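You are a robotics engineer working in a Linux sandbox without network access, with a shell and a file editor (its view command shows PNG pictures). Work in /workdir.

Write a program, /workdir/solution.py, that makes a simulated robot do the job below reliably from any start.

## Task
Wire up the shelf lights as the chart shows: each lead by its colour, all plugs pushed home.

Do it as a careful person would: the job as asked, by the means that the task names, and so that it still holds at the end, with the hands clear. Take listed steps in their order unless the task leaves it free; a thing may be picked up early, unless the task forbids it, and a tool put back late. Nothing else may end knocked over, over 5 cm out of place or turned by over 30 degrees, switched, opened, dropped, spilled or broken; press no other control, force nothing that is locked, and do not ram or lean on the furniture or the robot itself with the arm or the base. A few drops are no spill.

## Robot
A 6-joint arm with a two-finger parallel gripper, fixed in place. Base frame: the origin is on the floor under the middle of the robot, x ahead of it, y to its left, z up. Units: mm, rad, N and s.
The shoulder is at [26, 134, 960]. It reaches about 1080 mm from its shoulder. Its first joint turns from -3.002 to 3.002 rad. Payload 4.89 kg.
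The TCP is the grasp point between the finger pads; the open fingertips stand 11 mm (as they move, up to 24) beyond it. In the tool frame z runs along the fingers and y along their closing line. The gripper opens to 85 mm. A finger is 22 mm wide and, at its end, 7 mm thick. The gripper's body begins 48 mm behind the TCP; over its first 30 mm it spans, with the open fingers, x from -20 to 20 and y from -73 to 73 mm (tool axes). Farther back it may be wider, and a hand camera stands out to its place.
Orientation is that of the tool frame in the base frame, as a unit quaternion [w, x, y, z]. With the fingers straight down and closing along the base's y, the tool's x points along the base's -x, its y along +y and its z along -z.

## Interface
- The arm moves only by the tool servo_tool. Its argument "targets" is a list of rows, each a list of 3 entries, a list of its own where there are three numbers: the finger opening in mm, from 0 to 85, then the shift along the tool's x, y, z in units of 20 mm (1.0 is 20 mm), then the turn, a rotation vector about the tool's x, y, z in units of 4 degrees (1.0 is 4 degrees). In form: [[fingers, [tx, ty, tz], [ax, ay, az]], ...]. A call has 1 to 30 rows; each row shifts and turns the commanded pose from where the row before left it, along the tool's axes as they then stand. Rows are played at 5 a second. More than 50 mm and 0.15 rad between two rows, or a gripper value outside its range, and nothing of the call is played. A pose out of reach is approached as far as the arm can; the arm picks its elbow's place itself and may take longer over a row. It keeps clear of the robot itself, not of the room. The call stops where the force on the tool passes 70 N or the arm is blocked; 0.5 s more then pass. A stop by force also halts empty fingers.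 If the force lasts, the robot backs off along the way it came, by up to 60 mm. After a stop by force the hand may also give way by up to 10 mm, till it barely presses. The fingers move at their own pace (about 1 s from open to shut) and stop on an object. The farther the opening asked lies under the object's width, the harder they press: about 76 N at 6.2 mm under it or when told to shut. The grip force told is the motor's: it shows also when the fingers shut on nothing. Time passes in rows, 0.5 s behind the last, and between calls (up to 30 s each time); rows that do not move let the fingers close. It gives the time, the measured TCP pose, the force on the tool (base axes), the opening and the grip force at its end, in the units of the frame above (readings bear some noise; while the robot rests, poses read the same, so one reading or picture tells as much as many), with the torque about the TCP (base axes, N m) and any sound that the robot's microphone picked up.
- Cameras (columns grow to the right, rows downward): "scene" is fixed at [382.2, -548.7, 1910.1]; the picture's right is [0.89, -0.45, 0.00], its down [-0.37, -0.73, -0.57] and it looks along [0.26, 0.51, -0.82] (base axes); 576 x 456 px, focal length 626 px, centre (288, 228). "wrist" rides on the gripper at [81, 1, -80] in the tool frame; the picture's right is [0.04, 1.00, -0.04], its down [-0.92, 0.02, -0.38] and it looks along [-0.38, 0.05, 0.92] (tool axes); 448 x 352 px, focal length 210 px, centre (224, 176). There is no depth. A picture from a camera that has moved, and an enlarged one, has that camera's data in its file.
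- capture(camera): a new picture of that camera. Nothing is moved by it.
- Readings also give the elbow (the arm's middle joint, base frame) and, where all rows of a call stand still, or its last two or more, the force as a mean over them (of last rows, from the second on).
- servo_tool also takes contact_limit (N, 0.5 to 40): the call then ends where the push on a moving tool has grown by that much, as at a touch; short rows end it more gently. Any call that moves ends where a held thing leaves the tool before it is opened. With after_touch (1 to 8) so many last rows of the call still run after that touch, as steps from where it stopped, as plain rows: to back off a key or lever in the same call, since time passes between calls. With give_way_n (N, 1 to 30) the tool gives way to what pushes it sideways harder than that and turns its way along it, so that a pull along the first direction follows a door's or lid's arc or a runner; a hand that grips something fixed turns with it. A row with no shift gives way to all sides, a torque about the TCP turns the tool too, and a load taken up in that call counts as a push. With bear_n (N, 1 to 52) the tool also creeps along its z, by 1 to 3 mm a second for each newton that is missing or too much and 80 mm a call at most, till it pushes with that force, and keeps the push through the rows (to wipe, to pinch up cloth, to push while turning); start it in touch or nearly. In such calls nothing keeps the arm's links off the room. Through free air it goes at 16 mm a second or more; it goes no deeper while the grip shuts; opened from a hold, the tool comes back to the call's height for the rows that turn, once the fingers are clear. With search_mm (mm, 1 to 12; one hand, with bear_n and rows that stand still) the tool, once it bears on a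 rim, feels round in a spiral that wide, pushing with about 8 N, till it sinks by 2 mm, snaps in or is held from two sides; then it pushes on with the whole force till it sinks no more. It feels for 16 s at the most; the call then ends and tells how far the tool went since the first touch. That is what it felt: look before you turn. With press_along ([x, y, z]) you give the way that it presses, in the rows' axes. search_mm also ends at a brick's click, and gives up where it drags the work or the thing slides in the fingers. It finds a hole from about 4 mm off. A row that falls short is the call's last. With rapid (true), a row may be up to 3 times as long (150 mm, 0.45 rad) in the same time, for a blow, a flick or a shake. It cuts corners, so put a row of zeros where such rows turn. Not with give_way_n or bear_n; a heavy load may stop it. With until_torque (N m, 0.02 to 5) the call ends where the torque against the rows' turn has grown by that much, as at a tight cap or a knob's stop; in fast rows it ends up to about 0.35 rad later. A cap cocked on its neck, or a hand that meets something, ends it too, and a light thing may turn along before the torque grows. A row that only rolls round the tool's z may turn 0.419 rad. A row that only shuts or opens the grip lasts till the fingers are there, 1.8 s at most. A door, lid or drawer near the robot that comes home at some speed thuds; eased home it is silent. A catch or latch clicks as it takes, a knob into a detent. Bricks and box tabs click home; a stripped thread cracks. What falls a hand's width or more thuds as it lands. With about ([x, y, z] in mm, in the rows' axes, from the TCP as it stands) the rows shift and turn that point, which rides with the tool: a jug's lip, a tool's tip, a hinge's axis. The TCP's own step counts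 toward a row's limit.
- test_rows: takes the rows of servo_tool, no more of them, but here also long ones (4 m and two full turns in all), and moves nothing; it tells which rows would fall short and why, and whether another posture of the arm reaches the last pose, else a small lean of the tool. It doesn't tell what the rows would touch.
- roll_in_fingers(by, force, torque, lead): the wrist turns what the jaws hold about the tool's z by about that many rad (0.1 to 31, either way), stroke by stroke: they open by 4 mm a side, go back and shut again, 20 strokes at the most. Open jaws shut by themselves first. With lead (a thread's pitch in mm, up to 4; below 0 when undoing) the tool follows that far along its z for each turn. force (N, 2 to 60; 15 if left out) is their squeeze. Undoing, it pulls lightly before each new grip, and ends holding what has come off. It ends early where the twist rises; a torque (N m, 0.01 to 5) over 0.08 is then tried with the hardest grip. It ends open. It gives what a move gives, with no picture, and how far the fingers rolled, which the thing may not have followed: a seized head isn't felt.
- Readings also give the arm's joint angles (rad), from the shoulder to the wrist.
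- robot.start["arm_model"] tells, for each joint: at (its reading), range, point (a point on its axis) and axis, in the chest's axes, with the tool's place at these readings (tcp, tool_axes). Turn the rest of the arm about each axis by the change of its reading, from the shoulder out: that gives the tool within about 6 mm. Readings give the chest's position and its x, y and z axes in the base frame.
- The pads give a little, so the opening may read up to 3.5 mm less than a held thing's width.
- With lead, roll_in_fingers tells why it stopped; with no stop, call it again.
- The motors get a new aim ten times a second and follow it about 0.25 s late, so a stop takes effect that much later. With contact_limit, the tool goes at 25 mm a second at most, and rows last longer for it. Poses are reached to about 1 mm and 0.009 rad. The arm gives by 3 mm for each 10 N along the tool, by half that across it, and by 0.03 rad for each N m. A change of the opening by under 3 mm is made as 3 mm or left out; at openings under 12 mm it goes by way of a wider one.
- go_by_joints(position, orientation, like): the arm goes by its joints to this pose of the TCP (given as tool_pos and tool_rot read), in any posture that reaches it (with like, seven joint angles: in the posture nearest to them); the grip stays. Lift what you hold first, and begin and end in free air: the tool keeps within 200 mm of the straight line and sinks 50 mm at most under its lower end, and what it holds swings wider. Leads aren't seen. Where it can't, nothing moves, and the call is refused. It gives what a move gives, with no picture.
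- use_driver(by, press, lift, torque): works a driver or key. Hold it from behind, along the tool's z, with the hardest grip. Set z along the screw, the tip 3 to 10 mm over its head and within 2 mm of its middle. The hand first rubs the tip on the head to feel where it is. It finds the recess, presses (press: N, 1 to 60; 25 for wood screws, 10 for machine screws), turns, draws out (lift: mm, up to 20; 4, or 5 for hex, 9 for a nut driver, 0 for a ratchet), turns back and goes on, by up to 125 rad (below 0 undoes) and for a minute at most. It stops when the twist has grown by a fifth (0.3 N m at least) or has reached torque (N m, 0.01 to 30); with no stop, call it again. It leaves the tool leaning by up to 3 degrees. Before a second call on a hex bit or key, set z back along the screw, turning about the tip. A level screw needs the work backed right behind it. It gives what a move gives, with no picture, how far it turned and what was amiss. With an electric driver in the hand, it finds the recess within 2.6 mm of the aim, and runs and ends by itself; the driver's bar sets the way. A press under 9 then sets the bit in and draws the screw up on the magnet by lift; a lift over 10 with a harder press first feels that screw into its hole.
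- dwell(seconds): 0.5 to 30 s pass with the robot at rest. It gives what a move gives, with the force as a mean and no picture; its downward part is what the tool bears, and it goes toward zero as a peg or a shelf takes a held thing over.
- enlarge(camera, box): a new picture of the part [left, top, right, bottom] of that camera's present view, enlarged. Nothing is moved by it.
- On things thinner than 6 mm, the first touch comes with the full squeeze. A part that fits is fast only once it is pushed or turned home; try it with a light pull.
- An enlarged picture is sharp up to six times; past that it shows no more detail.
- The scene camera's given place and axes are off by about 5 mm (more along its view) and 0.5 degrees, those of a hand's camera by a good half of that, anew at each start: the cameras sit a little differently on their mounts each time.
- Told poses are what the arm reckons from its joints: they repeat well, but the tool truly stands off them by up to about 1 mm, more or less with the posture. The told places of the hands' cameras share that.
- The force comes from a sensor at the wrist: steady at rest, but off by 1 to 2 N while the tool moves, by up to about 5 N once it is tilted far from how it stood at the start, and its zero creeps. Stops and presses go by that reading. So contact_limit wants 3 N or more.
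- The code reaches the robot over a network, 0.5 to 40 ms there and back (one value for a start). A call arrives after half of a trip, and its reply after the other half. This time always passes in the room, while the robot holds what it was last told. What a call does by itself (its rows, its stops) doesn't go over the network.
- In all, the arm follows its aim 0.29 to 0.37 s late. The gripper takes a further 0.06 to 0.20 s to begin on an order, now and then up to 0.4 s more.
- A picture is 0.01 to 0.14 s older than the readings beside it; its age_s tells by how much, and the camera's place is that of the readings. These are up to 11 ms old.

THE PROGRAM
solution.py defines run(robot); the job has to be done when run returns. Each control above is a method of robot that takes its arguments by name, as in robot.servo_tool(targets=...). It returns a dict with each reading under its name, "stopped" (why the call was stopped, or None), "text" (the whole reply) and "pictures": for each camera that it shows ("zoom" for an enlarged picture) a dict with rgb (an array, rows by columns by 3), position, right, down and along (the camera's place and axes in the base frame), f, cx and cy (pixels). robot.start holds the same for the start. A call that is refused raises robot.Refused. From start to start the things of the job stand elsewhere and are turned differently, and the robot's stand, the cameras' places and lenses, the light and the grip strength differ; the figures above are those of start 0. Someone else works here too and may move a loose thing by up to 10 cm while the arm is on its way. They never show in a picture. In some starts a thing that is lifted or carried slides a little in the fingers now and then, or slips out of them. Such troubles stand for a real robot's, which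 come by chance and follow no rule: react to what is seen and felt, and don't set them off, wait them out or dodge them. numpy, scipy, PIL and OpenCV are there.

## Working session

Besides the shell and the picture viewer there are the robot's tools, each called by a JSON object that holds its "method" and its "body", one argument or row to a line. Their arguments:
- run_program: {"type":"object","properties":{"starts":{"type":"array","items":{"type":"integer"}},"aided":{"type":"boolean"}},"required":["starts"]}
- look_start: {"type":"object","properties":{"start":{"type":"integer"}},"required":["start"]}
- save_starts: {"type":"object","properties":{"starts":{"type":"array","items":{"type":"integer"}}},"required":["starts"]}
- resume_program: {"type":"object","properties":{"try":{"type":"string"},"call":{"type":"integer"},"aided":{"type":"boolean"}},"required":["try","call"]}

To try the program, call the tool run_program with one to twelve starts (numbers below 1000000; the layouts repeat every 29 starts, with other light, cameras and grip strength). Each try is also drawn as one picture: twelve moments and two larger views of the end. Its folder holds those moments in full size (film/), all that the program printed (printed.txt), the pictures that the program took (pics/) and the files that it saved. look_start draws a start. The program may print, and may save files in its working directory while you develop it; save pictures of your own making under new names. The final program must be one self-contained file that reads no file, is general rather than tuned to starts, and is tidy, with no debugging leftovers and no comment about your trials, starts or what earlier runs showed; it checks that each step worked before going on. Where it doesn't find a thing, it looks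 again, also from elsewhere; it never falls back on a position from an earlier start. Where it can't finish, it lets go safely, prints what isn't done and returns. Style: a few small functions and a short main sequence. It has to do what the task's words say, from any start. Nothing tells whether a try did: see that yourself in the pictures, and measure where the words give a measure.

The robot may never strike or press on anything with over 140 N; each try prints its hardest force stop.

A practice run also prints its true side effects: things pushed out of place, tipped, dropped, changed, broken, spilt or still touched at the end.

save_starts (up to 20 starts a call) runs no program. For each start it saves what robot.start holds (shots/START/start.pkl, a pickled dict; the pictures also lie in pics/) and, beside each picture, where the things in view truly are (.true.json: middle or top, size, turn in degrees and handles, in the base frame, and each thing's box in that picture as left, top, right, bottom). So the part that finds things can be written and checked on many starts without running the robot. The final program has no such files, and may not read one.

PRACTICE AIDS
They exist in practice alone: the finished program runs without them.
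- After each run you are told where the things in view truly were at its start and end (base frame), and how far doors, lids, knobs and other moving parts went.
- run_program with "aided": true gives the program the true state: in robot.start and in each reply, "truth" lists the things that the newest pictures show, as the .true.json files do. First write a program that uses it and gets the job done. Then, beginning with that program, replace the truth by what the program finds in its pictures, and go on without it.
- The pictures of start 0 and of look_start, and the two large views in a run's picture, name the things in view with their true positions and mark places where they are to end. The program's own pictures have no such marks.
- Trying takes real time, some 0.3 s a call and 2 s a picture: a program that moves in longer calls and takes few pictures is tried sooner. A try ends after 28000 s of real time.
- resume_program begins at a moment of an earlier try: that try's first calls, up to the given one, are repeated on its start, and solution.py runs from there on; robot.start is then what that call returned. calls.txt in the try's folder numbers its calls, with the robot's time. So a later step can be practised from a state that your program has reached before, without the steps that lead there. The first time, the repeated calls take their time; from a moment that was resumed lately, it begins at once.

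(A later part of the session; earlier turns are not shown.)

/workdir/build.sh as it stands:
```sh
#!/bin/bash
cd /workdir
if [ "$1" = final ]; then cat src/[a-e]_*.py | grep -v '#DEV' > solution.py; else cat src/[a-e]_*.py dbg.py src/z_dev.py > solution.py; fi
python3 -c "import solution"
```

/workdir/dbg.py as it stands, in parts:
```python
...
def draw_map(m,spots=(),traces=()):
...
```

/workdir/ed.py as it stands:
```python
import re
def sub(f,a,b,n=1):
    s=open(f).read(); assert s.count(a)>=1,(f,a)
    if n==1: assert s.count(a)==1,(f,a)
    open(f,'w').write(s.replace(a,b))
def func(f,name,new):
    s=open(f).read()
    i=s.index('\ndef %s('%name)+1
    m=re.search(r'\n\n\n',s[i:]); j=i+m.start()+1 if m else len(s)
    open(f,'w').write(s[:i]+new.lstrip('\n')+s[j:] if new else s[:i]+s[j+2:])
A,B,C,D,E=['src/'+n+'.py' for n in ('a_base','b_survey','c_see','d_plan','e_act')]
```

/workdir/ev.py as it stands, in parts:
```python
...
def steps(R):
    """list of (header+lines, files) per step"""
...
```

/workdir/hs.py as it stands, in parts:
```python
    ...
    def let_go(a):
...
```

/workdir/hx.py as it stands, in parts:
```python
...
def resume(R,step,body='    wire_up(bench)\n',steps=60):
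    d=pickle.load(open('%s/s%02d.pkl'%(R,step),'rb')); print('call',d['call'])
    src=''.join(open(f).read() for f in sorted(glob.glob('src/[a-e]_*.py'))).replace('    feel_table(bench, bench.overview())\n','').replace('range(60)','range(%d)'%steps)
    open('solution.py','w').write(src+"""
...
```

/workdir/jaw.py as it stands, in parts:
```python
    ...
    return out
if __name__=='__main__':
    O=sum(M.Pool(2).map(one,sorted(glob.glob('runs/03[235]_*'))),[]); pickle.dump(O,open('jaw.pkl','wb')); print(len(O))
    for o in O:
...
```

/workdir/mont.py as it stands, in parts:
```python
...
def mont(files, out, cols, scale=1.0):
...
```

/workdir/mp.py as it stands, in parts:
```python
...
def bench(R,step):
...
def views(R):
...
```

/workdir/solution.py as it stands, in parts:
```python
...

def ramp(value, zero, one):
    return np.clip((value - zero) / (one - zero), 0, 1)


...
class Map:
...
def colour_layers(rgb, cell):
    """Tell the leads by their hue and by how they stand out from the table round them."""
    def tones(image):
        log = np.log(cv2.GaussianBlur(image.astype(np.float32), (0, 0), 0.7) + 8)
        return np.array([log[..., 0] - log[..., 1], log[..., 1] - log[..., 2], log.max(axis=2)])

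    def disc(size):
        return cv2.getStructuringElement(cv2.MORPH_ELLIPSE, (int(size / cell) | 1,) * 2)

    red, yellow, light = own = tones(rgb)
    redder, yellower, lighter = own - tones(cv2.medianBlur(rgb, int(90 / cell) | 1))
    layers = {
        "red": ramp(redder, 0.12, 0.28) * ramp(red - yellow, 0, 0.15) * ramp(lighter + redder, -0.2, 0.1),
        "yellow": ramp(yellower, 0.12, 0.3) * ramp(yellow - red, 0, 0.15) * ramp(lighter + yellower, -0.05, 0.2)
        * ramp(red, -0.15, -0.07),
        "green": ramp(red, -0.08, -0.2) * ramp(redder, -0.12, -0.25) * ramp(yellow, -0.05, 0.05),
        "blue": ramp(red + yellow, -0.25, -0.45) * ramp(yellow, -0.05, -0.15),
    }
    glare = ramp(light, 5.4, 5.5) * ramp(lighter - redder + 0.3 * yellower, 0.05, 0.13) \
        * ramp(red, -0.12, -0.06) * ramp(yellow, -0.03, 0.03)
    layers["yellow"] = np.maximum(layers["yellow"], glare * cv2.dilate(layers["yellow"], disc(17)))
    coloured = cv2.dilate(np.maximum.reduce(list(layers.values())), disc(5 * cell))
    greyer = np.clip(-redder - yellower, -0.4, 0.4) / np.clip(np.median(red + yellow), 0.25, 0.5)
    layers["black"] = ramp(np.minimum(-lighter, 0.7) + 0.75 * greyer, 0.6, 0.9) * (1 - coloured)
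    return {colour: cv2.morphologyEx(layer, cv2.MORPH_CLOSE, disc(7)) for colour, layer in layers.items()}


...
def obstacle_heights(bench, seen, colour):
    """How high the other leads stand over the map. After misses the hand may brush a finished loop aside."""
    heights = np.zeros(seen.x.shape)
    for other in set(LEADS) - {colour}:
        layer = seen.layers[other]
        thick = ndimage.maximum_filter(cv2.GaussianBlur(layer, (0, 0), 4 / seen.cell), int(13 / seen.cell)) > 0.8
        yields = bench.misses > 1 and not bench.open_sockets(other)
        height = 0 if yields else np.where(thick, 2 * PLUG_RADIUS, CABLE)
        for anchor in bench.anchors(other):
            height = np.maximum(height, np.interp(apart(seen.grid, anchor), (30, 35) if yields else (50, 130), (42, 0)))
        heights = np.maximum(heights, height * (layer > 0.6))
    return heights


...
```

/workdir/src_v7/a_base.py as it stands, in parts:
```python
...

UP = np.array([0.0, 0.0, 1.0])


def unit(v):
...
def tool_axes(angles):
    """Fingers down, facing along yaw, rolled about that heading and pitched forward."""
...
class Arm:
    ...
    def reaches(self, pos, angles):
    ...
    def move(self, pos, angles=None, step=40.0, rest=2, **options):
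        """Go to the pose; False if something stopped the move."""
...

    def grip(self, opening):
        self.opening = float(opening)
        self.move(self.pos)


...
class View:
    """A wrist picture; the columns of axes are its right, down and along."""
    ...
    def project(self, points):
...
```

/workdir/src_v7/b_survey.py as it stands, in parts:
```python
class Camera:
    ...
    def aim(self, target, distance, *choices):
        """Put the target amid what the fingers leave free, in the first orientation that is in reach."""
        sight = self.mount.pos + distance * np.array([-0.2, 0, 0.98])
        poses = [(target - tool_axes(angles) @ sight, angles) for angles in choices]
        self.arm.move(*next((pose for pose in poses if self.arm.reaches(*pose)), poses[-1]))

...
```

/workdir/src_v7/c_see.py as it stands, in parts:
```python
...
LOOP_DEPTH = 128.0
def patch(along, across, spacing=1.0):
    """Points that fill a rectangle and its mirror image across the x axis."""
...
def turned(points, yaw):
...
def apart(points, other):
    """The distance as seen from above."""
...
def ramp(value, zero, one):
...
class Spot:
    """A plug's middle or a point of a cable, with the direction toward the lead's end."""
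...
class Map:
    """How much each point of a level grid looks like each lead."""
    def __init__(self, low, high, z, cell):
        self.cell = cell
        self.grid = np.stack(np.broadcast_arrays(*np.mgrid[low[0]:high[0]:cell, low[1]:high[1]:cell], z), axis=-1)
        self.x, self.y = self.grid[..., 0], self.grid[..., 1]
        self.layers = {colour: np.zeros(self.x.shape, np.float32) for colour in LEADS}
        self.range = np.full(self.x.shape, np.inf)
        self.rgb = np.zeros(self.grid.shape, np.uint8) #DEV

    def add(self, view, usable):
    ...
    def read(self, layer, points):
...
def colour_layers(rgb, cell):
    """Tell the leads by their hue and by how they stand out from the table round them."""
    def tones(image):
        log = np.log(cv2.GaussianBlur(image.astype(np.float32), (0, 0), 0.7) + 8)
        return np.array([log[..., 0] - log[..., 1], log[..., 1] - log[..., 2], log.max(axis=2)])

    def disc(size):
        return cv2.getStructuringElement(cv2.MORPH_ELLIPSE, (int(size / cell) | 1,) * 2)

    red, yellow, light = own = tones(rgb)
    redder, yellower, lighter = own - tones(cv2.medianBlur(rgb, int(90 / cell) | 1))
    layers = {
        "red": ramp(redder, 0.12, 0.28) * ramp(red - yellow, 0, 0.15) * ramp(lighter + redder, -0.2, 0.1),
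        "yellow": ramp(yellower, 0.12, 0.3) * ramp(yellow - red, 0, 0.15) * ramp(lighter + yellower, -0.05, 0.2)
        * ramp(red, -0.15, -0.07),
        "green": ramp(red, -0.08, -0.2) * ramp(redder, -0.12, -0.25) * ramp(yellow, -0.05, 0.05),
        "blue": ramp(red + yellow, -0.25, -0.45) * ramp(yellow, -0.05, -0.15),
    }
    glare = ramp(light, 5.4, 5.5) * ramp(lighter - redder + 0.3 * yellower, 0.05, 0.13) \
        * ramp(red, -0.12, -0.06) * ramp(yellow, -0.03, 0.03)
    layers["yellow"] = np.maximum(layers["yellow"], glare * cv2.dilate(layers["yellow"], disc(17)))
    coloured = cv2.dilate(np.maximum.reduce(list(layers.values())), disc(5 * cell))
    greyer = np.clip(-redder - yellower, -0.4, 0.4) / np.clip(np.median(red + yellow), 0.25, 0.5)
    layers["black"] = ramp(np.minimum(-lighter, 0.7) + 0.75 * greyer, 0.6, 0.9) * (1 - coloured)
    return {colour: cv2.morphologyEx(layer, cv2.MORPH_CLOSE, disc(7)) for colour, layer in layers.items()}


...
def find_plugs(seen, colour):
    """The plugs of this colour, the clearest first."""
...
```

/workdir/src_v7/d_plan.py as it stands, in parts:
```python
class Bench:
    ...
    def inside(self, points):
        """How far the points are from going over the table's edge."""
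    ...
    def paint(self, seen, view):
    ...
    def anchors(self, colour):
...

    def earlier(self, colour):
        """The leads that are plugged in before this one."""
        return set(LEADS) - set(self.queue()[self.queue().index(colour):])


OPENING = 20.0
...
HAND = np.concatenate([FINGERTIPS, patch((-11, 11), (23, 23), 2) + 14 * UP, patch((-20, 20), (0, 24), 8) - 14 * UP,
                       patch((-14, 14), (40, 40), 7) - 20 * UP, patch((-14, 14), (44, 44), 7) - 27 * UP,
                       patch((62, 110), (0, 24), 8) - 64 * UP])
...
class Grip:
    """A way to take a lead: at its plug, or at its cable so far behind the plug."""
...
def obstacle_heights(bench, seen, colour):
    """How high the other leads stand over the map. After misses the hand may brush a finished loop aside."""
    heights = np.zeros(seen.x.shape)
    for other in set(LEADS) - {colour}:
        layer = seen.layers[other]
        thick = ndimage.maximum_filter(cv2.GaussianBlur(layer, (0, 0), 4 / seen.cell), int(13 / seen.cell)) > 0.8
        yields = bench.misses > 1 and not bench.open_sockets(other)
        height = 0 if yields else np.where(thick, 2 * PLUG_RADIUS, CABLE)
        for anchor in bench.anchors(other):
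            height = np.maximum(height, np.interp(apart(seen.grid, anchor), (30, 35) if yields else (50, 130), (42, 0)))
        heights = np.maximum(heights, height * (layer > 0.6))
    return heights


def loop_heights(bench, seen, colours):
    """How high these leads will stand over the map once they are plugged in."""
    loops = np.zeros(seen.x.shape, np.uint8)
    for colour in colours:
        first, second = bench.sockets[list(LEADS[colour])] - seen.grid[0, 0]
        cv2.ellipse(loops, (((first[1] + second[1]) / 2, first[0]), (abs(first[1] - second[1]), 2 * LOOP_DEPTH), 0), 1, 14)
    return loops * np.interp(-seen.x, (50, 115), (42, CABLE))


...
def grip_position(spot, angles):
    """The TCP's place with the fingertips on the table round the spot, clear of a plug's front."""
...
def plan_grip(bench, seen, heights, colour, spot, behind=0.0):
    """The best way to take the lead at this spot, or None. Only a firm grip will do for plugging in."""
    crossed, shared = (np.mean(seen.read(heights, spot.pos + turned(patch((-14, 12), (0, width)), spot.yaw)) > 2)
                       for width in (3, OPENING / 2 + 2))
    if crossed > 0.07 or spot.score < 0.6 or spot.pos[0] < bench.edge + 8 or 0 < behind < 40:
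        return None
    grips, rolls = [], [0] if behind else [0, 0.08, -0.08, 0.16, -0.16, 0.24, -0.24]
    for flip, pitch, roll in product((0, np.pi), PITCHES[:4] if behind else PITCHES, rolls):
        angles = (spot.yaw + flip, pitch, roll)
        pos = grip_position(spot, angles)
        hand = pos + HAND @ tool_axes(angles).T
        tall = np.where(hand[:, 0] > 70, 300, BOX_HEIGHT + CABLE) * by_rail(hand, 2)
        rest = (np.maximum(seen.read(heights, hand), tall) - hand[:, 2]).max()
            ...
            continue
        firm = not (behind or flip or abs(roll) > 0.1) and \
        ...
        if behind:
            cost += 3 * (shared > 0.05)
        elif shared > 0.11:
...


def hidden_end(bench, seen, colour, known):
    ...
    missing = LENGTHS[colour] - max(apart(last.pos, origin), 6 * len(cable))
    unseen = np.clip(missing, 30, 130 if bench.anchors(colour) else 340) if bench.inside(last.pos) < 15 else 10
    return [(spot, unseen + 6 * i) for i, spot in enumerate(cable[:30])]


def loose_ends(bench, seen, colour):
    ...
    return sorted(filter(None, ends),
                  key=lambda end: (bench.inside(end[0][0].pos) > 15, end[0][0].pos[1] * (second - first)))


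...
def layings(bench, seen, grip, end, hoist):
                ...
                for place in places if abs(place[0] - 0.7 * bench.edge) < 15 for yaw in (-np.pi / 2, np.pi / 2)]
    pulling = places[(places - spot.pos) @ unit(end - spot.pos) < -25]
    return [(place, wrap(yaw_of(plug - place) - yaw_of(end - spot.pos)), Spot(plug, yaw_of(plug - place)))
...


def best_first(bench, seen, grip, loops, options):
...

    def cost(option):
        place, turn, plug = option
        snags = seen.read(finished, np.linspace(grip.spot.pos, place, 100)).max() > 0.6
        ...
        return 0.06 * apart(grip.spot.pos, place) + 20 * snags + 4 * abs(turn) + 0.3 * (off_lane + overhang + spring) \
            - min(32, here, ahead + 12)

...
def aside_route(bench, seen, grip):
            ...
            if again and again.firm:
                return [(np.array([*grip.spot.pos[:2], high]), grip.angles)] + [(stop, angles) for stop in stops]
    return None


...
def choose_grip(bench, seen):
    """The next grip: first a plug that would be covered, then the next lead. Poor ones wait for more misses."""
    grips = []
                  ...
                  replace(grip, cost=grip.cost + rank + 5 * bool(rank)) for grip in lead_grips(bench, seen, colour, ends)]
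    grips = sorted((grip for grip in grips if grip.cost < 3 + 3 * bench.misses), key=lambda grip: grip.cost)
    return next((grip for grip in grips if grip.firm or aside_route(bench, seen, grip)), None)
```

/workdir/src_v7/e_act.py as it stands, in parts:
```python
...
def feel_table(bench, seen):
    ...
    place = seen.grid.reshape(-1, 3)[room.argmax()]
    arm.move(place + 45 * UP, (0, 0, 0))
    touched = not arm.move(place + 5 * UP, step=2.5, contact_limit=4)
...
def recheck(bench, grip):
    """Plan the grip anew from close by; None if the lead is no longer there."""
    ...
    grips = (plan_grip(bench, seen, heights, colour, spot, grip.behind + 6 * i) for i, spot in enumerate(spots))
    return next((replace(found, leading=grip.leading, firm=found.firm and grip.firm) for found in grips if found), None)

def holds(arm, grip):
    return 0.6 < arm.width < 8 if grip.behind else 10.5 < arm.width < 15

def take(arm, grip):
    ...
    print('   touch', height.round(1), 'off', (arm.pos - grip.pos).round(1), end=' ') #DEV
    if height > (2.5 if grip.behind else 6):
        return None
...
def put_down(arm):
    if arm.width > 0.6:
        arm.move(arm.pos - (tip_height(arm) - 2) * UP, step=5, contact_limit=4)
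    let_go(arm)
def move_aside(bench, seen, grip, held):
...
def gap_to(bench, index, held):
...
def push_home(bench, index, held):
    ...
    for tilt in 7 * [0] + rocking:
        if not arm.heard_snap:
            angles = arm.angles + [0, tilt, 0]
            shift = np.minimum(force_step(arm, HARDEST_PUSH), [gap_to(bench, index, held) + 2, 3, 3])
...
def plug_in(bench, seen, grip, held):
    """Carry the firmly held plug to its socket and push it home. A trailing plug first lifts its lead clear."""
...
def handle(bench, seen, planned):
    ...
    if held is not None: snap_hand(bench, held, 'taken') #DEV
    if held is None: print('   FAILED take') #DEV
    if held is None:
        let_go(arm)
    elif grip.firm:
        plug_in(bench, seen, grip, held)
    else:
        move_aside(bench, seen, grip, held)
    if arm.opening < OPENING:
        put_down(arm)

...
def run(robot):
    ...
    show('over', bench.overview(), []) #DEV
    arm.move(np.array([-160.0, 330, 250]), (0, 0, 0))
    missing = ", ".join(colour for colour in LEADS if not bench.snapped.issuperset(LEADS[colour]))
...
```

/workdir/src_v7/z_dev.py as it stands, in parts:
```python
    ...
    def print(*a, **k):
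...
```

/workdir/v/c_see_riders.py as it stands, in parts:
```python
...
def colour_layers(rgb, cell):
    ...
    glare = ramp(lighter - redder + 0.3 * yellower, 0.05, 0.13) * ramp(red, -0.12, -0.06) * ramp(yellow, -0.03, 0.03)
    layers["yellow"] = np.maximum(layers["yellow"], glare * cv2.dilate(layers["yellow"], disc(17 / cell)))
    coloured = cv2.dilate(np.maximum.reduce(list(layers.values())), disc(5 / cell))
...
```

View /workdir/v/a.png

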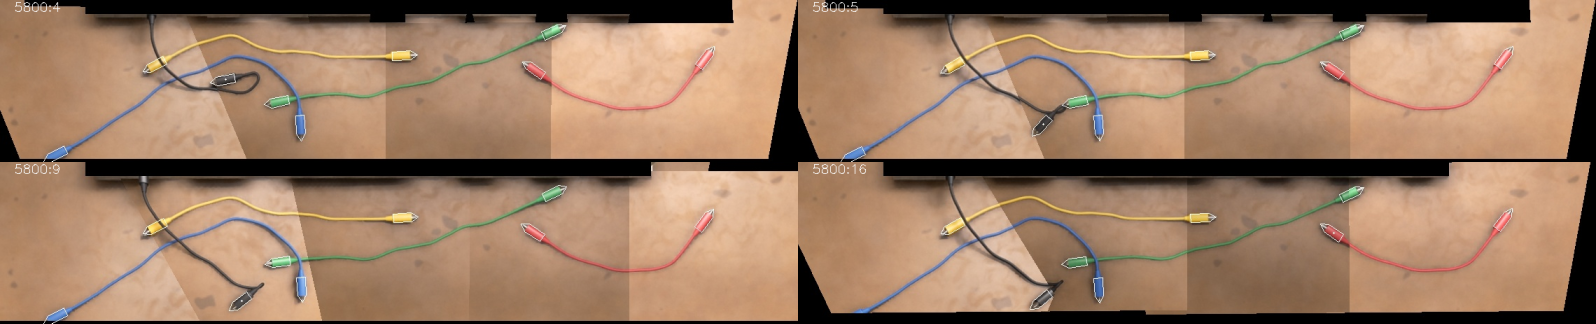

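```bash
cd /workdir && python3 - <<'E'
from ed import *
# 1 height limit
sub(E,"(2.5 if grip.behind else 6)","(2.5 if grip.behind else 7.5)")
# 2 shared grips
sub(D,"cost += 3 * (shared > 0.05)","cost += 6 * (shared > 0.05)")
sub(D,'''    def earlier(self, colour):''','''    def accepts(self, grip):
        """Poor grips wait for more misses."""
        return grip is not None and grip.cost < 3 + 3 * self.misses

    def earlier(self, colour):''')
sub(D,"sorted((grip for grip in grips if grip.cost < 3 + 3 * bench.misses), key","sorted(filter(bench.accepts, grips), key")
sub(D," then the next lead. Poor ones wait for more misses."," then the next lead.")
sub(E,"    return next((replace(found, leading=grip.leading, firm=found.firm and grip.firm) for found in grips if found), None)",
"    found = next(filter(bench.accepts, grips), None)\n    return found and replace(found, leading=grip.leading, firm=found.firm and grip.firm)")
# 3 order of the ends
sub(D,"key=lambda end: (bench.inside(end[0][0].pos) > 15, end","key=lambda end: (not end[0][1] or bench.inside(end[0][0].pos) > 15, end")
# 4 width
sub(E,"return 0.6 < arm.width < 8 if","return arm.width < 8 if")
sub(E,"    if arm.width > 0.6:\n        arm.move(arm.pos - (tip","    if arm.opening < OPENING:\n        arm.move(arm.pos - (tip")
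sub(E,'''    if held is None:
        let_go(arm)
    elif grip.firm:
        plug_in(bench, seen, grip, held)
    else:
        move_aside(bench, seen, grip, held)
    if arm.opening < OPENING:
        put_down(arm)
''','''    if held is not None and grip.firm:
        plug_in(bench, seen, grip, held)
    elif held is not None:
        move_aside(bench, seen, grip, held)
    put_down(arm)
''')
# 5 long overhang of a plugged lead
sub(D,"np.clip(missing, 30, 130 if bench.anchors(colour) else 340)","np.clip(missing, 30, 340)")
sub(D,"    pulling = places[","    if bench.inside(end) < 0:  # a long overhang comes up a part at a time\n        end = spot.pos + (end - spot.pos) * min(1, 110 / apart(end, spot.pos))\n    pulling = places[")
sub(D,"                return [(np.array([*grip.spot.pos[:2], high]), grip.angles)] + [(stop, angles) for stop in stops]",
"                above = grip.spot.pos + 0.2 * hangs * (place - grip.spot.pos)\n                return [(np.array([*above[:2], high]), grip.angles)] + [(stop, angles) for stop in stops]")
# 6 narrow loops
sub(D,'''        cv2.ellipse(loops, (((first[1] + second[1]) / 2, first[0]), (abs(first[1] - second[1]), 2 * LOOP_DEPTH), 0), 1, 14)
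''','''        middle, width = ((first[1] + second[1]) / 2, first[0]), abs(first[1] - second[1])
        for thickness in (14, cv2.FILLED) if width < 120 else (14,):
            cv2.ellipse(loops, (middle, (width, 2 * LOOP_DEPTH), 0), 1, thickness)
''')
sub(D,'once they are plugged in."""\n    loops','once they are plugged in. A narrow loop shuts in what it surrounds."""\n    loops')
# 7 travel height
sub(A,'''    def grip(self, opening):''','''    def travel(self, pos, angles):
        """Go to the pose, if it is far then by way of a height that clears the leads."""
        if np.linalg.norm((pos - self.pos)[:2]) > 70:
            for below, turn in ((self.pos, self.angles), (pos, angles)):
                if below[2] < CLEAR_HEIGHT - 10:
                    self.move(np.array([*below[:2], CLEAR_HEIGHT]), turn, rest=0)
        self.move(pos, angles)

    def grip(self, opening):''')
sub(A,"self.arm.move(*next((pose","self.arm.travel(*next((pose")
sub(A,"UP = np.array([0.0, 0.0, 1.0])\n","UP = np.array([0.0, 0.0, 1.0])\nCLEAR_HEIGHT = 200.0\n")
sub(E,"    arm.move(np.array([-160.0, 330, 250]), (0, 0, 0))","    arm.travel(np.array([-160.0, 330, 250]), (0, 0, 0))")
sub(E,"    arm.move(place + 45 * UP, (0, 0, 0))","    arm.travel(place + 45 * UP, (0, 0, 0))")
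# 8 rocking
sub(E,"        if not arm.heard_snap:\n            angles","        if not arm.heard_snap and (not tilt or gap_to(bench, index, held) > -1.2):\n            angles")
# 9 places tried before
sub(D,'''
    def cost(option):''','''    before = np.array([old.spot.pos for old in bench.tried + [grip] if old.colour == grip.colour])

    def cost(option):''')
sub(D,"            - min(32, here, ahead + 12)","            + 3 * np.sum(apart(before, plug.pos) < 35) - min(32, here, ahead + 12)")
sub(E,"range(60)","range(100)")
sub('hx.py',"range(60)","range(100)")
E
grep -h "again [0-9]" runs/03[2-5]*/log.txt runs/042*/log.txt | awk '{print $3}' | sort -n | tr '\n' ' '; ./build.sh; python3 t8.py 042_start2910:3,26,30,31 042_start5800:9; python3 hs.py 042_start2910 31 4
```

```text
0.0 0.0 0.0 5.6 6.0 6.3 6.4 6.4 6.8 6.8 7.1 7.2 7.6 7.8 8.0 042_start2910 3 0 ('black', array([-132.,  529.]), 4.93, 0, True, 0.7) 1.0 
042_start2910 26 0 ('yellow', array([-139.,  508.]), 5.43, 0, False, -2.3) 1.1    aside [-85. 400.  30.] 5.43  
0.2 042_start2910 30 0 ('yellow', array([-74., 490.]), 5.37, 0, False, -3.0) 1.0    aside [-75. 400.  30.] 5.37  
0.3 042_start2910 31 0 ('yellow', array([-75., 491.]), 5.37, 0, False, -3.0) 0.8    aside [-75. 400.  30.] 5.37  
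0.3 042_start5800 9 0 ('black', array([-179.,  539.]), 2.25, 0, True, 0.0) 1.0 
call 613Traceback (most recent call last):
  File "<stdin>", line 56, in <module>
  File "/workdir/ed.py", line 3, in sub
    s=open(f).read(); assert s.count(a)>=1,(f,a)
                             ^^^^^^^^^^^^^
AssertionError: ('src/a_base.py', 'self.arm.move(*next((pose')
```

```bash
cd /workdir && grep -n "next((pose\|def travel" -A1 src/a_base.py; git -C /workdir status 2>/dev/null | head -3; diff src_v7/a_base.py src/a_base.py
```

```text
99:    def travel(self, pos, angles):
100-        """Go to the pose, if it is far then by way of a height that clears the leads."""
98a99,106
>     def travel(self, pos, angles):
>         """Go to the pose, if it is far then by way of a height that clears the leads."""
>         if np.linalg.norm((pos - self.pos)[:2]) > 70:
>             for below, turn in ((self.pos, self.angles), (pos, angles)):
>                 if below[2] < CLEAR_HEIGHT - 10:
>                     self.move(np.array([*below[:2], CLEAR_HEIGHT]), turn, rest=0)
>         self.move(pos, angles)
> 
```

```bash
cd /workdir && wc -l src/*.py; grep -n "next((pose" src/*.py; grep -n "^class\|^UP" src/a_base.py src/b_survey.py
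```

```text
  144 src/a_base.py
  147 src/b_survey.py
  160 src/c_see.py
  339 src/d_plan.py
  264 src/e_act.py
   18 src/x_exp.py
   40 src/z_dev.py
 1112 total
src/b_survey.py:13:        self.arm.move(*next((pose for pose in poses if self.arm.reaches(*pose)), poses[-1]))
src/a_base.py:11:UP = np.array([0.0, 0.0, 1.0])
src/a_base.py:36:class Arm:
src/a_base.py:113:class View:
src/b_survey.py:3:class Camera:
```

```bash
cd /workdir && python3 - <<'E'
from ed import *
sub(B,"self.arm.move(*next((pose","self.arm.travel(*next((pose")
sub(A,"UP = np.array([0.0, 0.0, 1.0])\n","UP = np.array([0.0, 0.0, 1.0])\nCLEAR_HEIGHT = 200.0\n")
sub(E,"    arm.move(np.array([-160.0, 330, 250]), (0, 0, 0))","    arm.travel(np.array([-160.0, 330, 250]), (0, 0, 0))")
sub(E,"    arm.move(place + 45 * UP, (0, 0, 0))","    arm.travel(place + 45 * UP, (0, 0, 0))")
sub(E,"        if not arm.heard_snap:\n            angles","        if not arm.heard_snap and (not tilt or gap_to(bench, index, held) > -1.2):\n            angles")
sub(D,'''
    def cost(option):''','''    before = np.array([old.spot.pos for old in bench.tried + [grip] if old.colour == grip.colour])

    def cost(option):''')
sub(D,"            - min(32, here, ahead + 12)","            + 3 * np.sum(apart(before, plug.pos) < 35) - min(32, here, ahead + 12)")
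sub(E,"range(60)","range(100)")
sub('hx.py',"range(60)","range(100)")
E
grep -B12 -A2 "again [0-9] 0.0" runs/03[2-5]*/log.txt runs/042*/log.txt | grep -v press | cut -c6-150; ./build.sh
```

```text
033_start2008/log.txt-   seat 7 [ 1.9 -3.8  0. ] -0.02 0.75
033_start2008/log.txt:   again 7 0.0
033_start2008/log.txt-13 t 916.9 ('yellow', array([-26., 192.,   5.]), 0.17, 0, True, 0.0)
033_start2008/log.txt-   recheck (array([-15.8, 196.4,   6.2]), array([0.2, 0.4, 0.1]), 0.87, True)

033_start50015/log.txt-   seat 3 [-9.5  0.   0. ] -0.21 0.0
033_start50015/log.txt:   again 3 0.0
033_start50015/log.txt-5 t 449.4 ('red', array([-76., 494.,   5.]), 5.92, 0, True, 0.0)
033_start50015/log.txt-   recheck (array([-75.8, 493.1,   6.2]), array([5.9, 0. , 0. ]), 0.97, True)

033_start777013/log.txt-   [call 342 t 668 stopped in row 2: the force on the tool changed by as much as was asked; the commanded pose now lies o
033_start777013/log.txt-   seat 6 [ 3.5 -6.5  0. ] 0.21 0.55
033_start777013/log.txt:   again 6 0.0
033_start777013/log.txt-10 t 708.4 ('blue', array([-25., 306.,   5.]), 0.54, 0, True, 0.1)
033_start777013/log.txt-   recheck (array([-20.1, 308.5,   6.2]), array([0.5, 0.4, 0. ]), 0.93, True)
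```

```bash
cd /workdir && cat > cl.py <<'E'
# close-ups of plugs: dataset from logs
from mp import *
from ev import steps
import re,os,inspect
from multiprocessing import Pool
def collect(R):
    out=[]; st=steps(R); add=S.Map.add; last={}
    for b,k,v in views(R):
        if k>=len(st): continue
        m=re.search(r"\('(\w+)', array\(\[ *([-\d.]+), *([-\d.]+),.*?\]\), ([-\d.]+), (\d+)",st[k][0].split('\n')[0])
        if not m or k in last: continue
        c=np.array([float(m[2]),float(m[3]),6.25]); p=v.project(c)
        if np.abs(p-[224,176]).max()>25: continue
        last[k]=1; cur=[]; S.Map.add=lambda mm,v,u:cur.append((vars(v),np.packbits(u)))
        b.paint(S.Map(c-60,c+60,6.25,0.5),v); S.Map.add=add
        out.append(dict(name='%s:%d'%(R[5:].replace('_start','_'),k),colour=m[1],pos=c,yaw=float(m[4]),behind=int(m[5]),view=cur[0],none='recheck None' in st[k][0],R=R,k=k))
    return out
if not os.path.exists('v/close.pkl'):
    pickle.dump(sum(Pool(2).map(collect,sorted(glob.glob('runs/03[235]_*')+glob.glob('runs/042*'))),[]),open('v/close.pkl','wb'))
D=pickle.load(open('v/close.pkl','rb'))
def mapof(d):
    m=S.Map(d['pos']-60,d['pos']+60,6.25,0.5); v,u=d['view']; m.add(S.View(**v),np.unpackbits(u)[:m.x.size].reshape(m.x.shape)>0); return m
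def pic(d):
    m=mapof(d); im=S.draw_map(m,S.find_plugs(m,d['colour'])); cv2.putText(im,d['name']+' '+d['colour'],(3,14),0,0.45,(255,255,255),1); return im
if __name__=='__main__':
    from mont import mont
    N=[d for d in D if d['none'] and not d['behind']]; print(len(D),[d['name'] for d in N])
    mont([pic(d) for d in N[-14:]],'v/a.png',7,0.9)
E
python3 cl.py
```

```text
834 ['032_18:9', '032_18:13', '032_22:9', '032_24:3', '035_2909:10', '035_2912:8', '042_5804:18', '042_5804:20', '042_5804:25', '042_5806:2', '042_5815:7', '042_5815:9', '042_5815:11', '042_5815:12', '042_5815:13', '042_5815:18', '042_5815:20']
```

View /workdir/v/a.png

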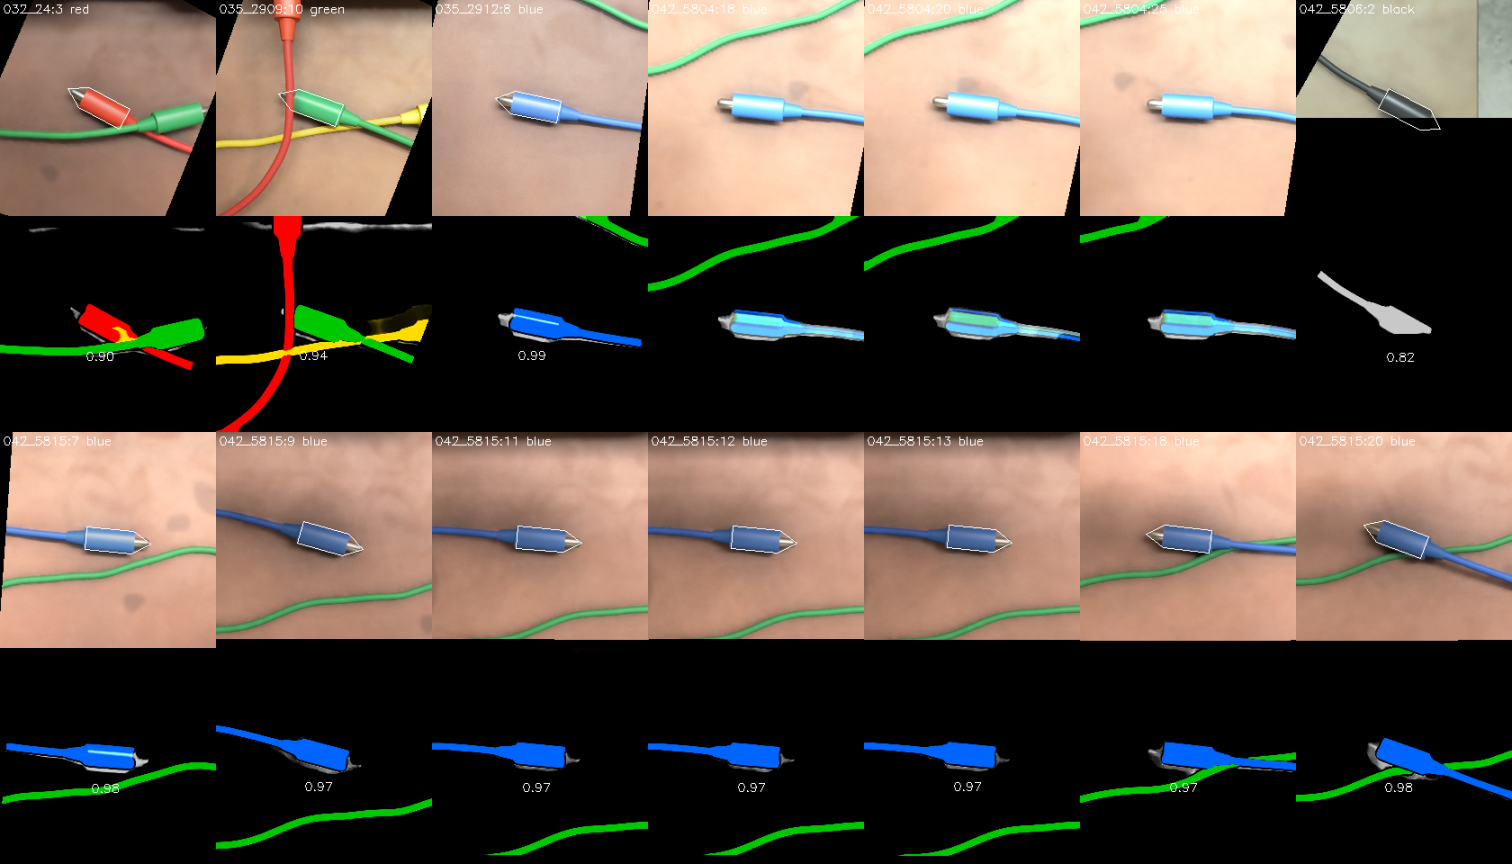

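```bash
cd /workdir && cat > cl2.py <<'E'
from cl import *
def tones(image):
    log=np.log(cv2.GaussianBlur(image.astype(np.float32),(0,0),0.7)+8)
    return np.array([log[...,0]-log[...,1],log[...,1]-log[...,2],log.max(axis=2)])
def one(d):
    m=mapof(d); P=[p for p in S.find_plugs(m,d['colour']) if S.apart(p.pos,d['pos'])<25]
    p=P[0] if P else S.Spot(d['pos'],d['yaw'],0)
    rgb=m.rgb.copy(); ok=np.isfinite(m.range); rgb[~ok]=np.median(rgb[ok],axis=0)
    own=tones(rgb); rel=own-tones(cv2.medianBlur(rgb,181)); pts=p.pos+S.turned(S.patch((-10,10),(0.25,4),0.5),p.yaw)
    v=np.array([m.read(a,pts) for a in (*own,*rel)])
    return d['name'],d['colour'],p.score,np.percentile(v,[20,50,80],axis=1)
r=Pool(2).map(one,[d for d in D if not d['behind']])
np.set_printoptions(precision=2)
for c in S.LEADS:
    A=np.array([x[3] for x in r if x[1]==c]); print(c,len(A),'scores',sorted((round(x[2],2),x[0]) for x in r if x[1]==c)[:4])
    for j,n in enumerate('red yellow light redder yellower lighter'.split()):
        if c in('green','blue') and j in(0,1,3) or c=='black' and j in (2,5): print('  ',n,np.sort(A[:,0,j])[[0,2,5]],np.median(A[:,1,j]).round(2),np.sort(A[:,2,j])[[-6,-3,-1]])
E
python3 cl2.py
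```

```text
black 153 scores [(0.63, '032_0:23'), (0.69, '033_2006:4'), (0.7, '042_5804:7'), (0.71, '033_2006:0')]
   light [3.78 3.99 4.04] 4.65 [5.26 5.29 5.34]
   lighter [-1.24 -1.08 -1.04] -0.54 [0.06 0.11 0.11]
red 114 scores [(0.88, '033_50015:4'), (0.88, '042_2005:8'), (0.9, '032_24:3'), (0.9, '033_777013:5')]
blue 126 scores [(0, '042_5804:18'), (0, '042_5804:20'), (0, '042_5804:25'), (0.79, '042_5804:27')]
   red [-0.63 -0.6  -0.58] -0.34 [-0.09 -0.06 -0.06]
   yellow [-0.65 -0.61 -0.57] -0.35 [-0.03 -0.    0.  ]
   redder [-0.81 -0.77 -0.76] -0.51 [-0.24 -0.23 -0.19]
green 121 scores [(0.91, '032_26:13'), (0.92, '032_22:9'), (0.92, '033_777013:12'), (0.92, '042_2005:14')]
   red [-0.83 -0.83 -0.82] -0.54 [-0.2  -0.09  0.3 ]
   yellow [0.04 0.05 0.07] 0.33 [0.53 0.58 0.63]
   redder [-1.08 -1.06 -1.  ] -0.67 [-0.33 -0.24  0.19]
yellow 129 scores [(0.75, '032_21:12'), (0.79, '032_21:14'), (0.84, '032_21:11'), (0.87, '033_2008:13')]
```

```bash
cd /workdir && cat > cl3.py <<'E'
from cl import *
import sys
def one(d):
    m=mapof(d); b=bench(d['R'],d['k']); b.close_up=lambda *a:m; S.show=lambda *a:0
    g=S.recheck(b,S.Grip(d['colour'],S.Spot(d['pos'],d['yaw']),d['behind'],d['pos'],(0,0,0),True,0))
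    P=[p for p in S.find_plugs(m,d['colour']) if S.apart(p.pos,d['pos'])<25]
    return (g and (round(float(g.cost),1),g.firm)),(P[0] if P else S.Spot(d['pos'],0,0))
r=Pool(2).map(one,D); r=[(a,vars(p)) for a,p in r]
if sys.argv[1]=='base': pickle.dump(r,open('v/clbase.pkl','wb'))
else:
    r0=pickle.load(open('v/clbase.pkl','rb'))
    print([(d['name'],d['behind'],a[0],b[0]) for d,a,b in zip(D,r0,r) if a[0]!=b[0] and (not a[0] or not b[0] or abs(a[0][0]-b[0][0])>0.8)])
    print(sum(a[0]!=b[0] for a,b in zip(r0,r)),[(d['name'],round(a[1]['score'],2),round(b[1]['score'],2),round(S.apart(a[1]['pos'],b[1]['pos']),1)) for d,a,b in zip(D,r0,r) if not d['behind'] and (abs(a[1]['score']-b[1]['score'])>0.04 or S.apart(a[1]['pos'],b[1]['pos'])>0.7)])
E
python3 cl3.py base; python3 - <<'E'
from ed import *
sub(C,'''    layers = {
        "red"''','''    bright = ramp(light, 5.42, 5.52)  # where the picture is overexposed, blue looks cyan and yellow white
    layers = {
        "red"''')
sub(C,"* ramp(yellow, -0.05, 0.05),","* ramp(yellow - 0.06 * bright, -0.05, 0.05),")
sub(C,"ramp(red + yellow, -0.25, -0.45) * ramp(yellow, -0.05, -0.15)","ramp(red + yellow - 0.18 * bright, -0.25, -0.45) * ramp(yellow - 0.14 * bright, -0.05, -0.15)")
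sub(C,'''    glare = ramp(light, 5.4, 5.5) * ramp(lighter - redder + 0.3 * yellower, 0.05, 0.13) \\
        * ramp(red''','''    glare = bright * ramp(lighter - redder + 0.3 * yellower, 0.05, 0.13) * ramp(red''')
sub(C,"0.6, 0.9) * (1 - coloured)","0.6, 0.9) * (1 - coloured) * (1 - bright)")
sub(D,"height * (layer > 0.6))","height * ndimage.binary_opening(layer > 0.6, iterations=int(1.5 / seen.cell)))")
E
./build.sh; python3 cl3.py new; python3 cl.py >/dev/null
```

```text
[('032_18:5', 102, None, (1.0, False)), ('032_18:9', 0, None, (0.0, True)), ('032_18:13', 0, None, (0.0, True)), ('035_2910:1', 78, None, (1.0, False)), ('035_2912:8', 0, None, (0.0, True)), ('042_2910:9', 42, None, (1.0, False)), ('042_2910:15', 42, None, (1.0, False)), ('042_2910:19', 42, None, (7.0, False)), ('042_5804:18', 0, None, (0.0, True)), ('042_5804:20', 0, None, (0.0, True)), ('042_5804:21', 42, None, (1.0, False)), ('042_5804:22', 66, None, (1.0, False)), ('042_5804:23', 90, None, (1.0, False)), ('042_5804:24', 114, None, (1.0, False)), ('042_5804:25', 0, None, (0.0, True)), ('042_5815:7', 0, None, (0.2, True))]
31 [('032_21:6', 0.99, 0.99, 0.7), ('032_21:11', 0.84, 0.73, 0.3), ('033_777013:14', 0.87, 0.87, 1.4), ('042_2910:7', 0.88, 0.87, 1.1), ('042_5804:17', 0.91, 0.99, 0.6), ('042_5804:18', 0, 0.98, 1.0), ('042_5804:20', 0, 0.98, 1.0), ('042_5804:25', 0, 0.98, 0.5), ('042_5804:27', 0.79, 0.98, 0.1)]
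```

View /workdir/v/a.png

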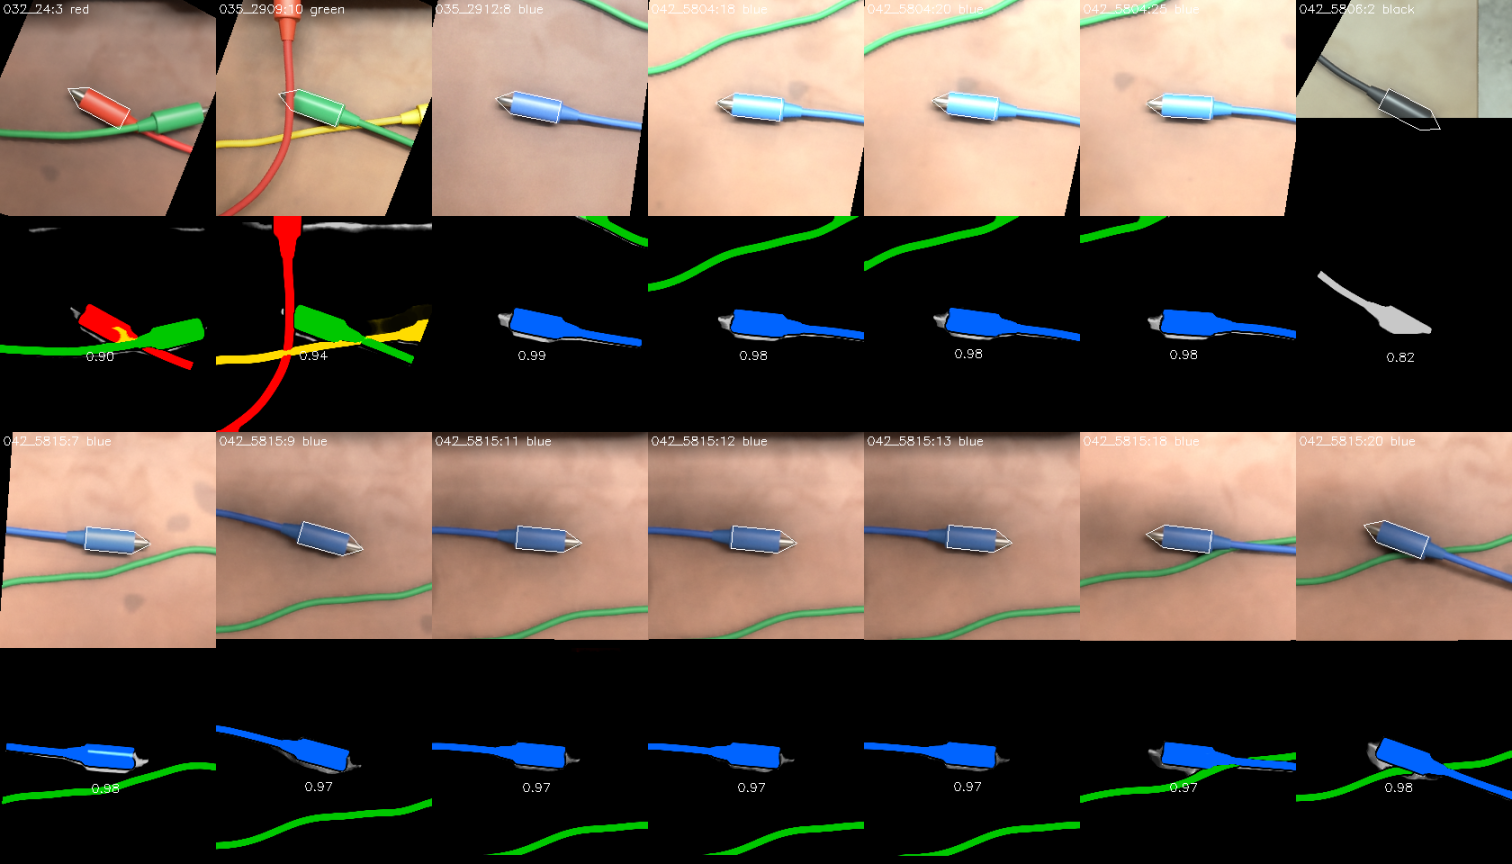

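```bash
cd /workdir && python3 sm.py 042_start5815:6:24 | cut -c1-150; python3 - <<'E'
from cl import *
for n in ('042_5815:9','042_5815:11','042_5815:18','042_5815:20'):
    d=[d for d in D if d['name']==n][0]; m=mapof(d); b=bench(d['R'],d['k']); p=S.find_plugs(m,'blue')[0]; H=S.obstacle_heights(b,m,'blue')
    a=(p.yaw,0,0); pos=S.grip_position(p,a); hand=pos+S.HAND@S.tool_axes(a).T; r=m.read(H,hand)-hand[:,2]
    print(n,p.pos,[np.mean(m.read(H,p.pos+S.turned(S.patch((-14,12),(0,w)),p.yaw))>2).round(2) for w in (3,12)],r.max(),S.HAND[r.argmax()],b.arm.reaches(pos+25*S.UP,a))
E
```

```text
== 042_start5815
6 red -159 336 4.37 0 F 0.2 | rc 0.99, F t-0.2 w12.4 seat 3
7 blue -88 302 4.64 0 F 0.1 | rc None FAILED take
8 blue -85 344 4.63 42 - 1.0 | rc 0.99, - t0.0 w2.0 aside -65. 390.  4.43 closer [-75.
9 blue -76 348 4.45 0 F 0.0 | rc None FAILED take closer [-76.
10 blue -65 389 4.45 42 - 1.0 | rc 0.99, - t-0.0 w2.0 aside -65. 420.  4.6 closer [-68.
11 blue -69 376 4.61 0 F 0.0 | rc None FAILED take closer [-68.
12 blue -69 375 4.61 0 F 1.2 | rc None FAILED take closer [-69.
13 blue -69 375 4.61 0 F 2.4 | rc None FAILED take closer [-69.
14 None
15 blue -65 418 4.63 42 - 1.0 | rc 0.99, - t-0.3 w1.2 aside -65. 440.  4.68
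16 blue -62 395 4.96 0 F 0.0 | rc 0.96, F t-0.2 w12.4 tail -153. 355.  seat 9 closer [-110.
17 yellow -58 509 5.06 42 - -2.0 | rc 0.99, - t-0.2 w1.2 aside -85. 530.  5.37 closer [-109.
18 blue -109 382 1.45 0 F 0.7 | rc None FAILED take
19 blue -122 267 1.42 114 - 1.0 | rc 0.96, - t-0.3 w2.4 aside -145. 240.  1.25 closer [-105.
20 blue -105 349 1.22 0 F 0.2 | rc None FAILED take
21 blue -140 251 1.22 102 - 1.0 | rc 1.0, - t-0.1 w0.4 FAILED take
22 blue -148 229 1.26 126 - 1.0 | rc 0.99, - t-0.1 w0.4 FAILED take closer [-106.
23 blue -127 287 1.22 66 - 1.0 | rc 0.99, - t-0.1 w0.4 FAILED take
042_5815:9 [-75.5 348.3   6.2] [0.0, 0.0] 0.0 [-11.  10.  24.] True
042_5815:11 [-68.8 375.6   6.2] [0.0, 0.0] 0.0 [-11.  10.  24.] True
042_5815:18 [-108.8  382.1    6.2] [0.0, 0.06] 4.300000000000001 [-5.5 17.  24. ] True
042_5815:20 [-105.   349.6    6.2] [0.0, 0.07] 4.300000000000001 [-11.  10.  24.] True
```

```bash
cd /workdir && cp -r src src_tmp && python3 - <<'E'
from ed import *
sub('cl.py',"if not m or k in last: continue","if not m: continue")
sub(C,"ramp(light, 5.42, 5.52)","ramp(light, 5.4, 5.5)")
sub(D,"height * ndimage.binary_opening(layer > 0.6, iterations=int(1.5 / seen.cell)))","height * (layer > 0.6))")
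sub(D,"        layer = seen.layers[other]\n","        layer = seen.layers[other]\n        if other == \"black\":  # what is thinner than a cable is a shadow\n            layer = cv2.morphologyEx(layer, cv2.MORPH_OPEN, disc(3 / seen.cell))\n")
sub(C,'''    def disc(size):
        return cv2.getStructuringElement(cv2.MORPH_ELLIPSE, (int(size / cell) | 1,) * 2)

''','')
sub(C,"def ramp(",'''def disc(size):
    return cv2.getStructuringElement(cv2.MORPH_ELLIPSE, (int(size) | 1,) * 2)


def ramp(''')
sub(C,"disc(17)","disc(17 / cell)"); sub(C,"disc(5 * cell)","disc(5)"); sub(C,"disc(7)","disc(7 / cell)")
E
rm -r src_tmp v/close.pkl; cat src_v7/[a-e]_*.py dbg.py src/z_dev.py > solution.py; python3 cl3.py base; ./build.sh; python3 cl3.py new; python3 cl.py >/dev/null
```

```text
Still running in the background as job /tmp/bash_jobs.1000/cd61740f843d (pid 9356).
```

View /workdir/v/a.png

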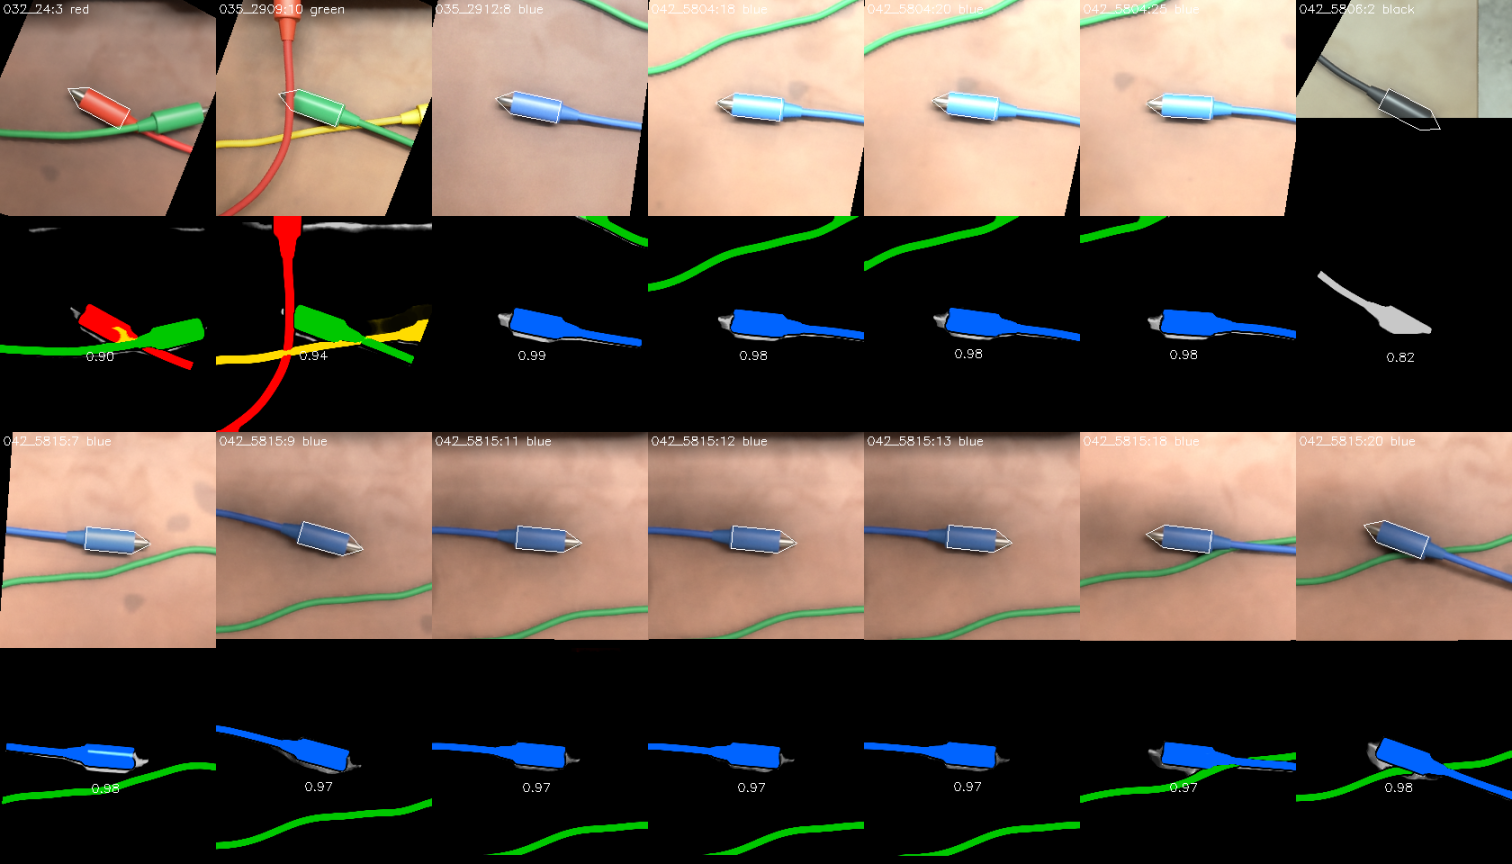

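```bash
cd /workdir && ps aux --sort=-%cpu | head -6 | cut -c1-150; cat /tmp/bash_jobs.1000/cd61740f843d/std*; ls -la v/close.pkl v/clbase.pkl; free -m | head -2
```

```text
USER       PID %CPU %MEM    VSZ   RSS TTY      STAT START   TIME COMMAND
root         1  0.6  0.3  66296 14104 ?        S<Ll 02:25   2:54 /process_api --firecracker-init --addr 0.0.0.0:2024 --max-ws-buffer-size 32768 --bloc
root      9480  0.2  0.0      0     0 ?        I    10:11   0:01 [kdamond.0]
root      8116  0.0  0.0      0     0 ?        I    09:00   0:01 [kworker/0:1-virtio_vsock]
-rw-r--r-- 1 agent agent 92850 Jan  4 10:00 v/clbase.pkl
               total        used        free      shared  buff/cache   available
Mem:            3984         399        3608          13         201        3585ls: cannot access 'v/close.pkl': No such file or directory
```

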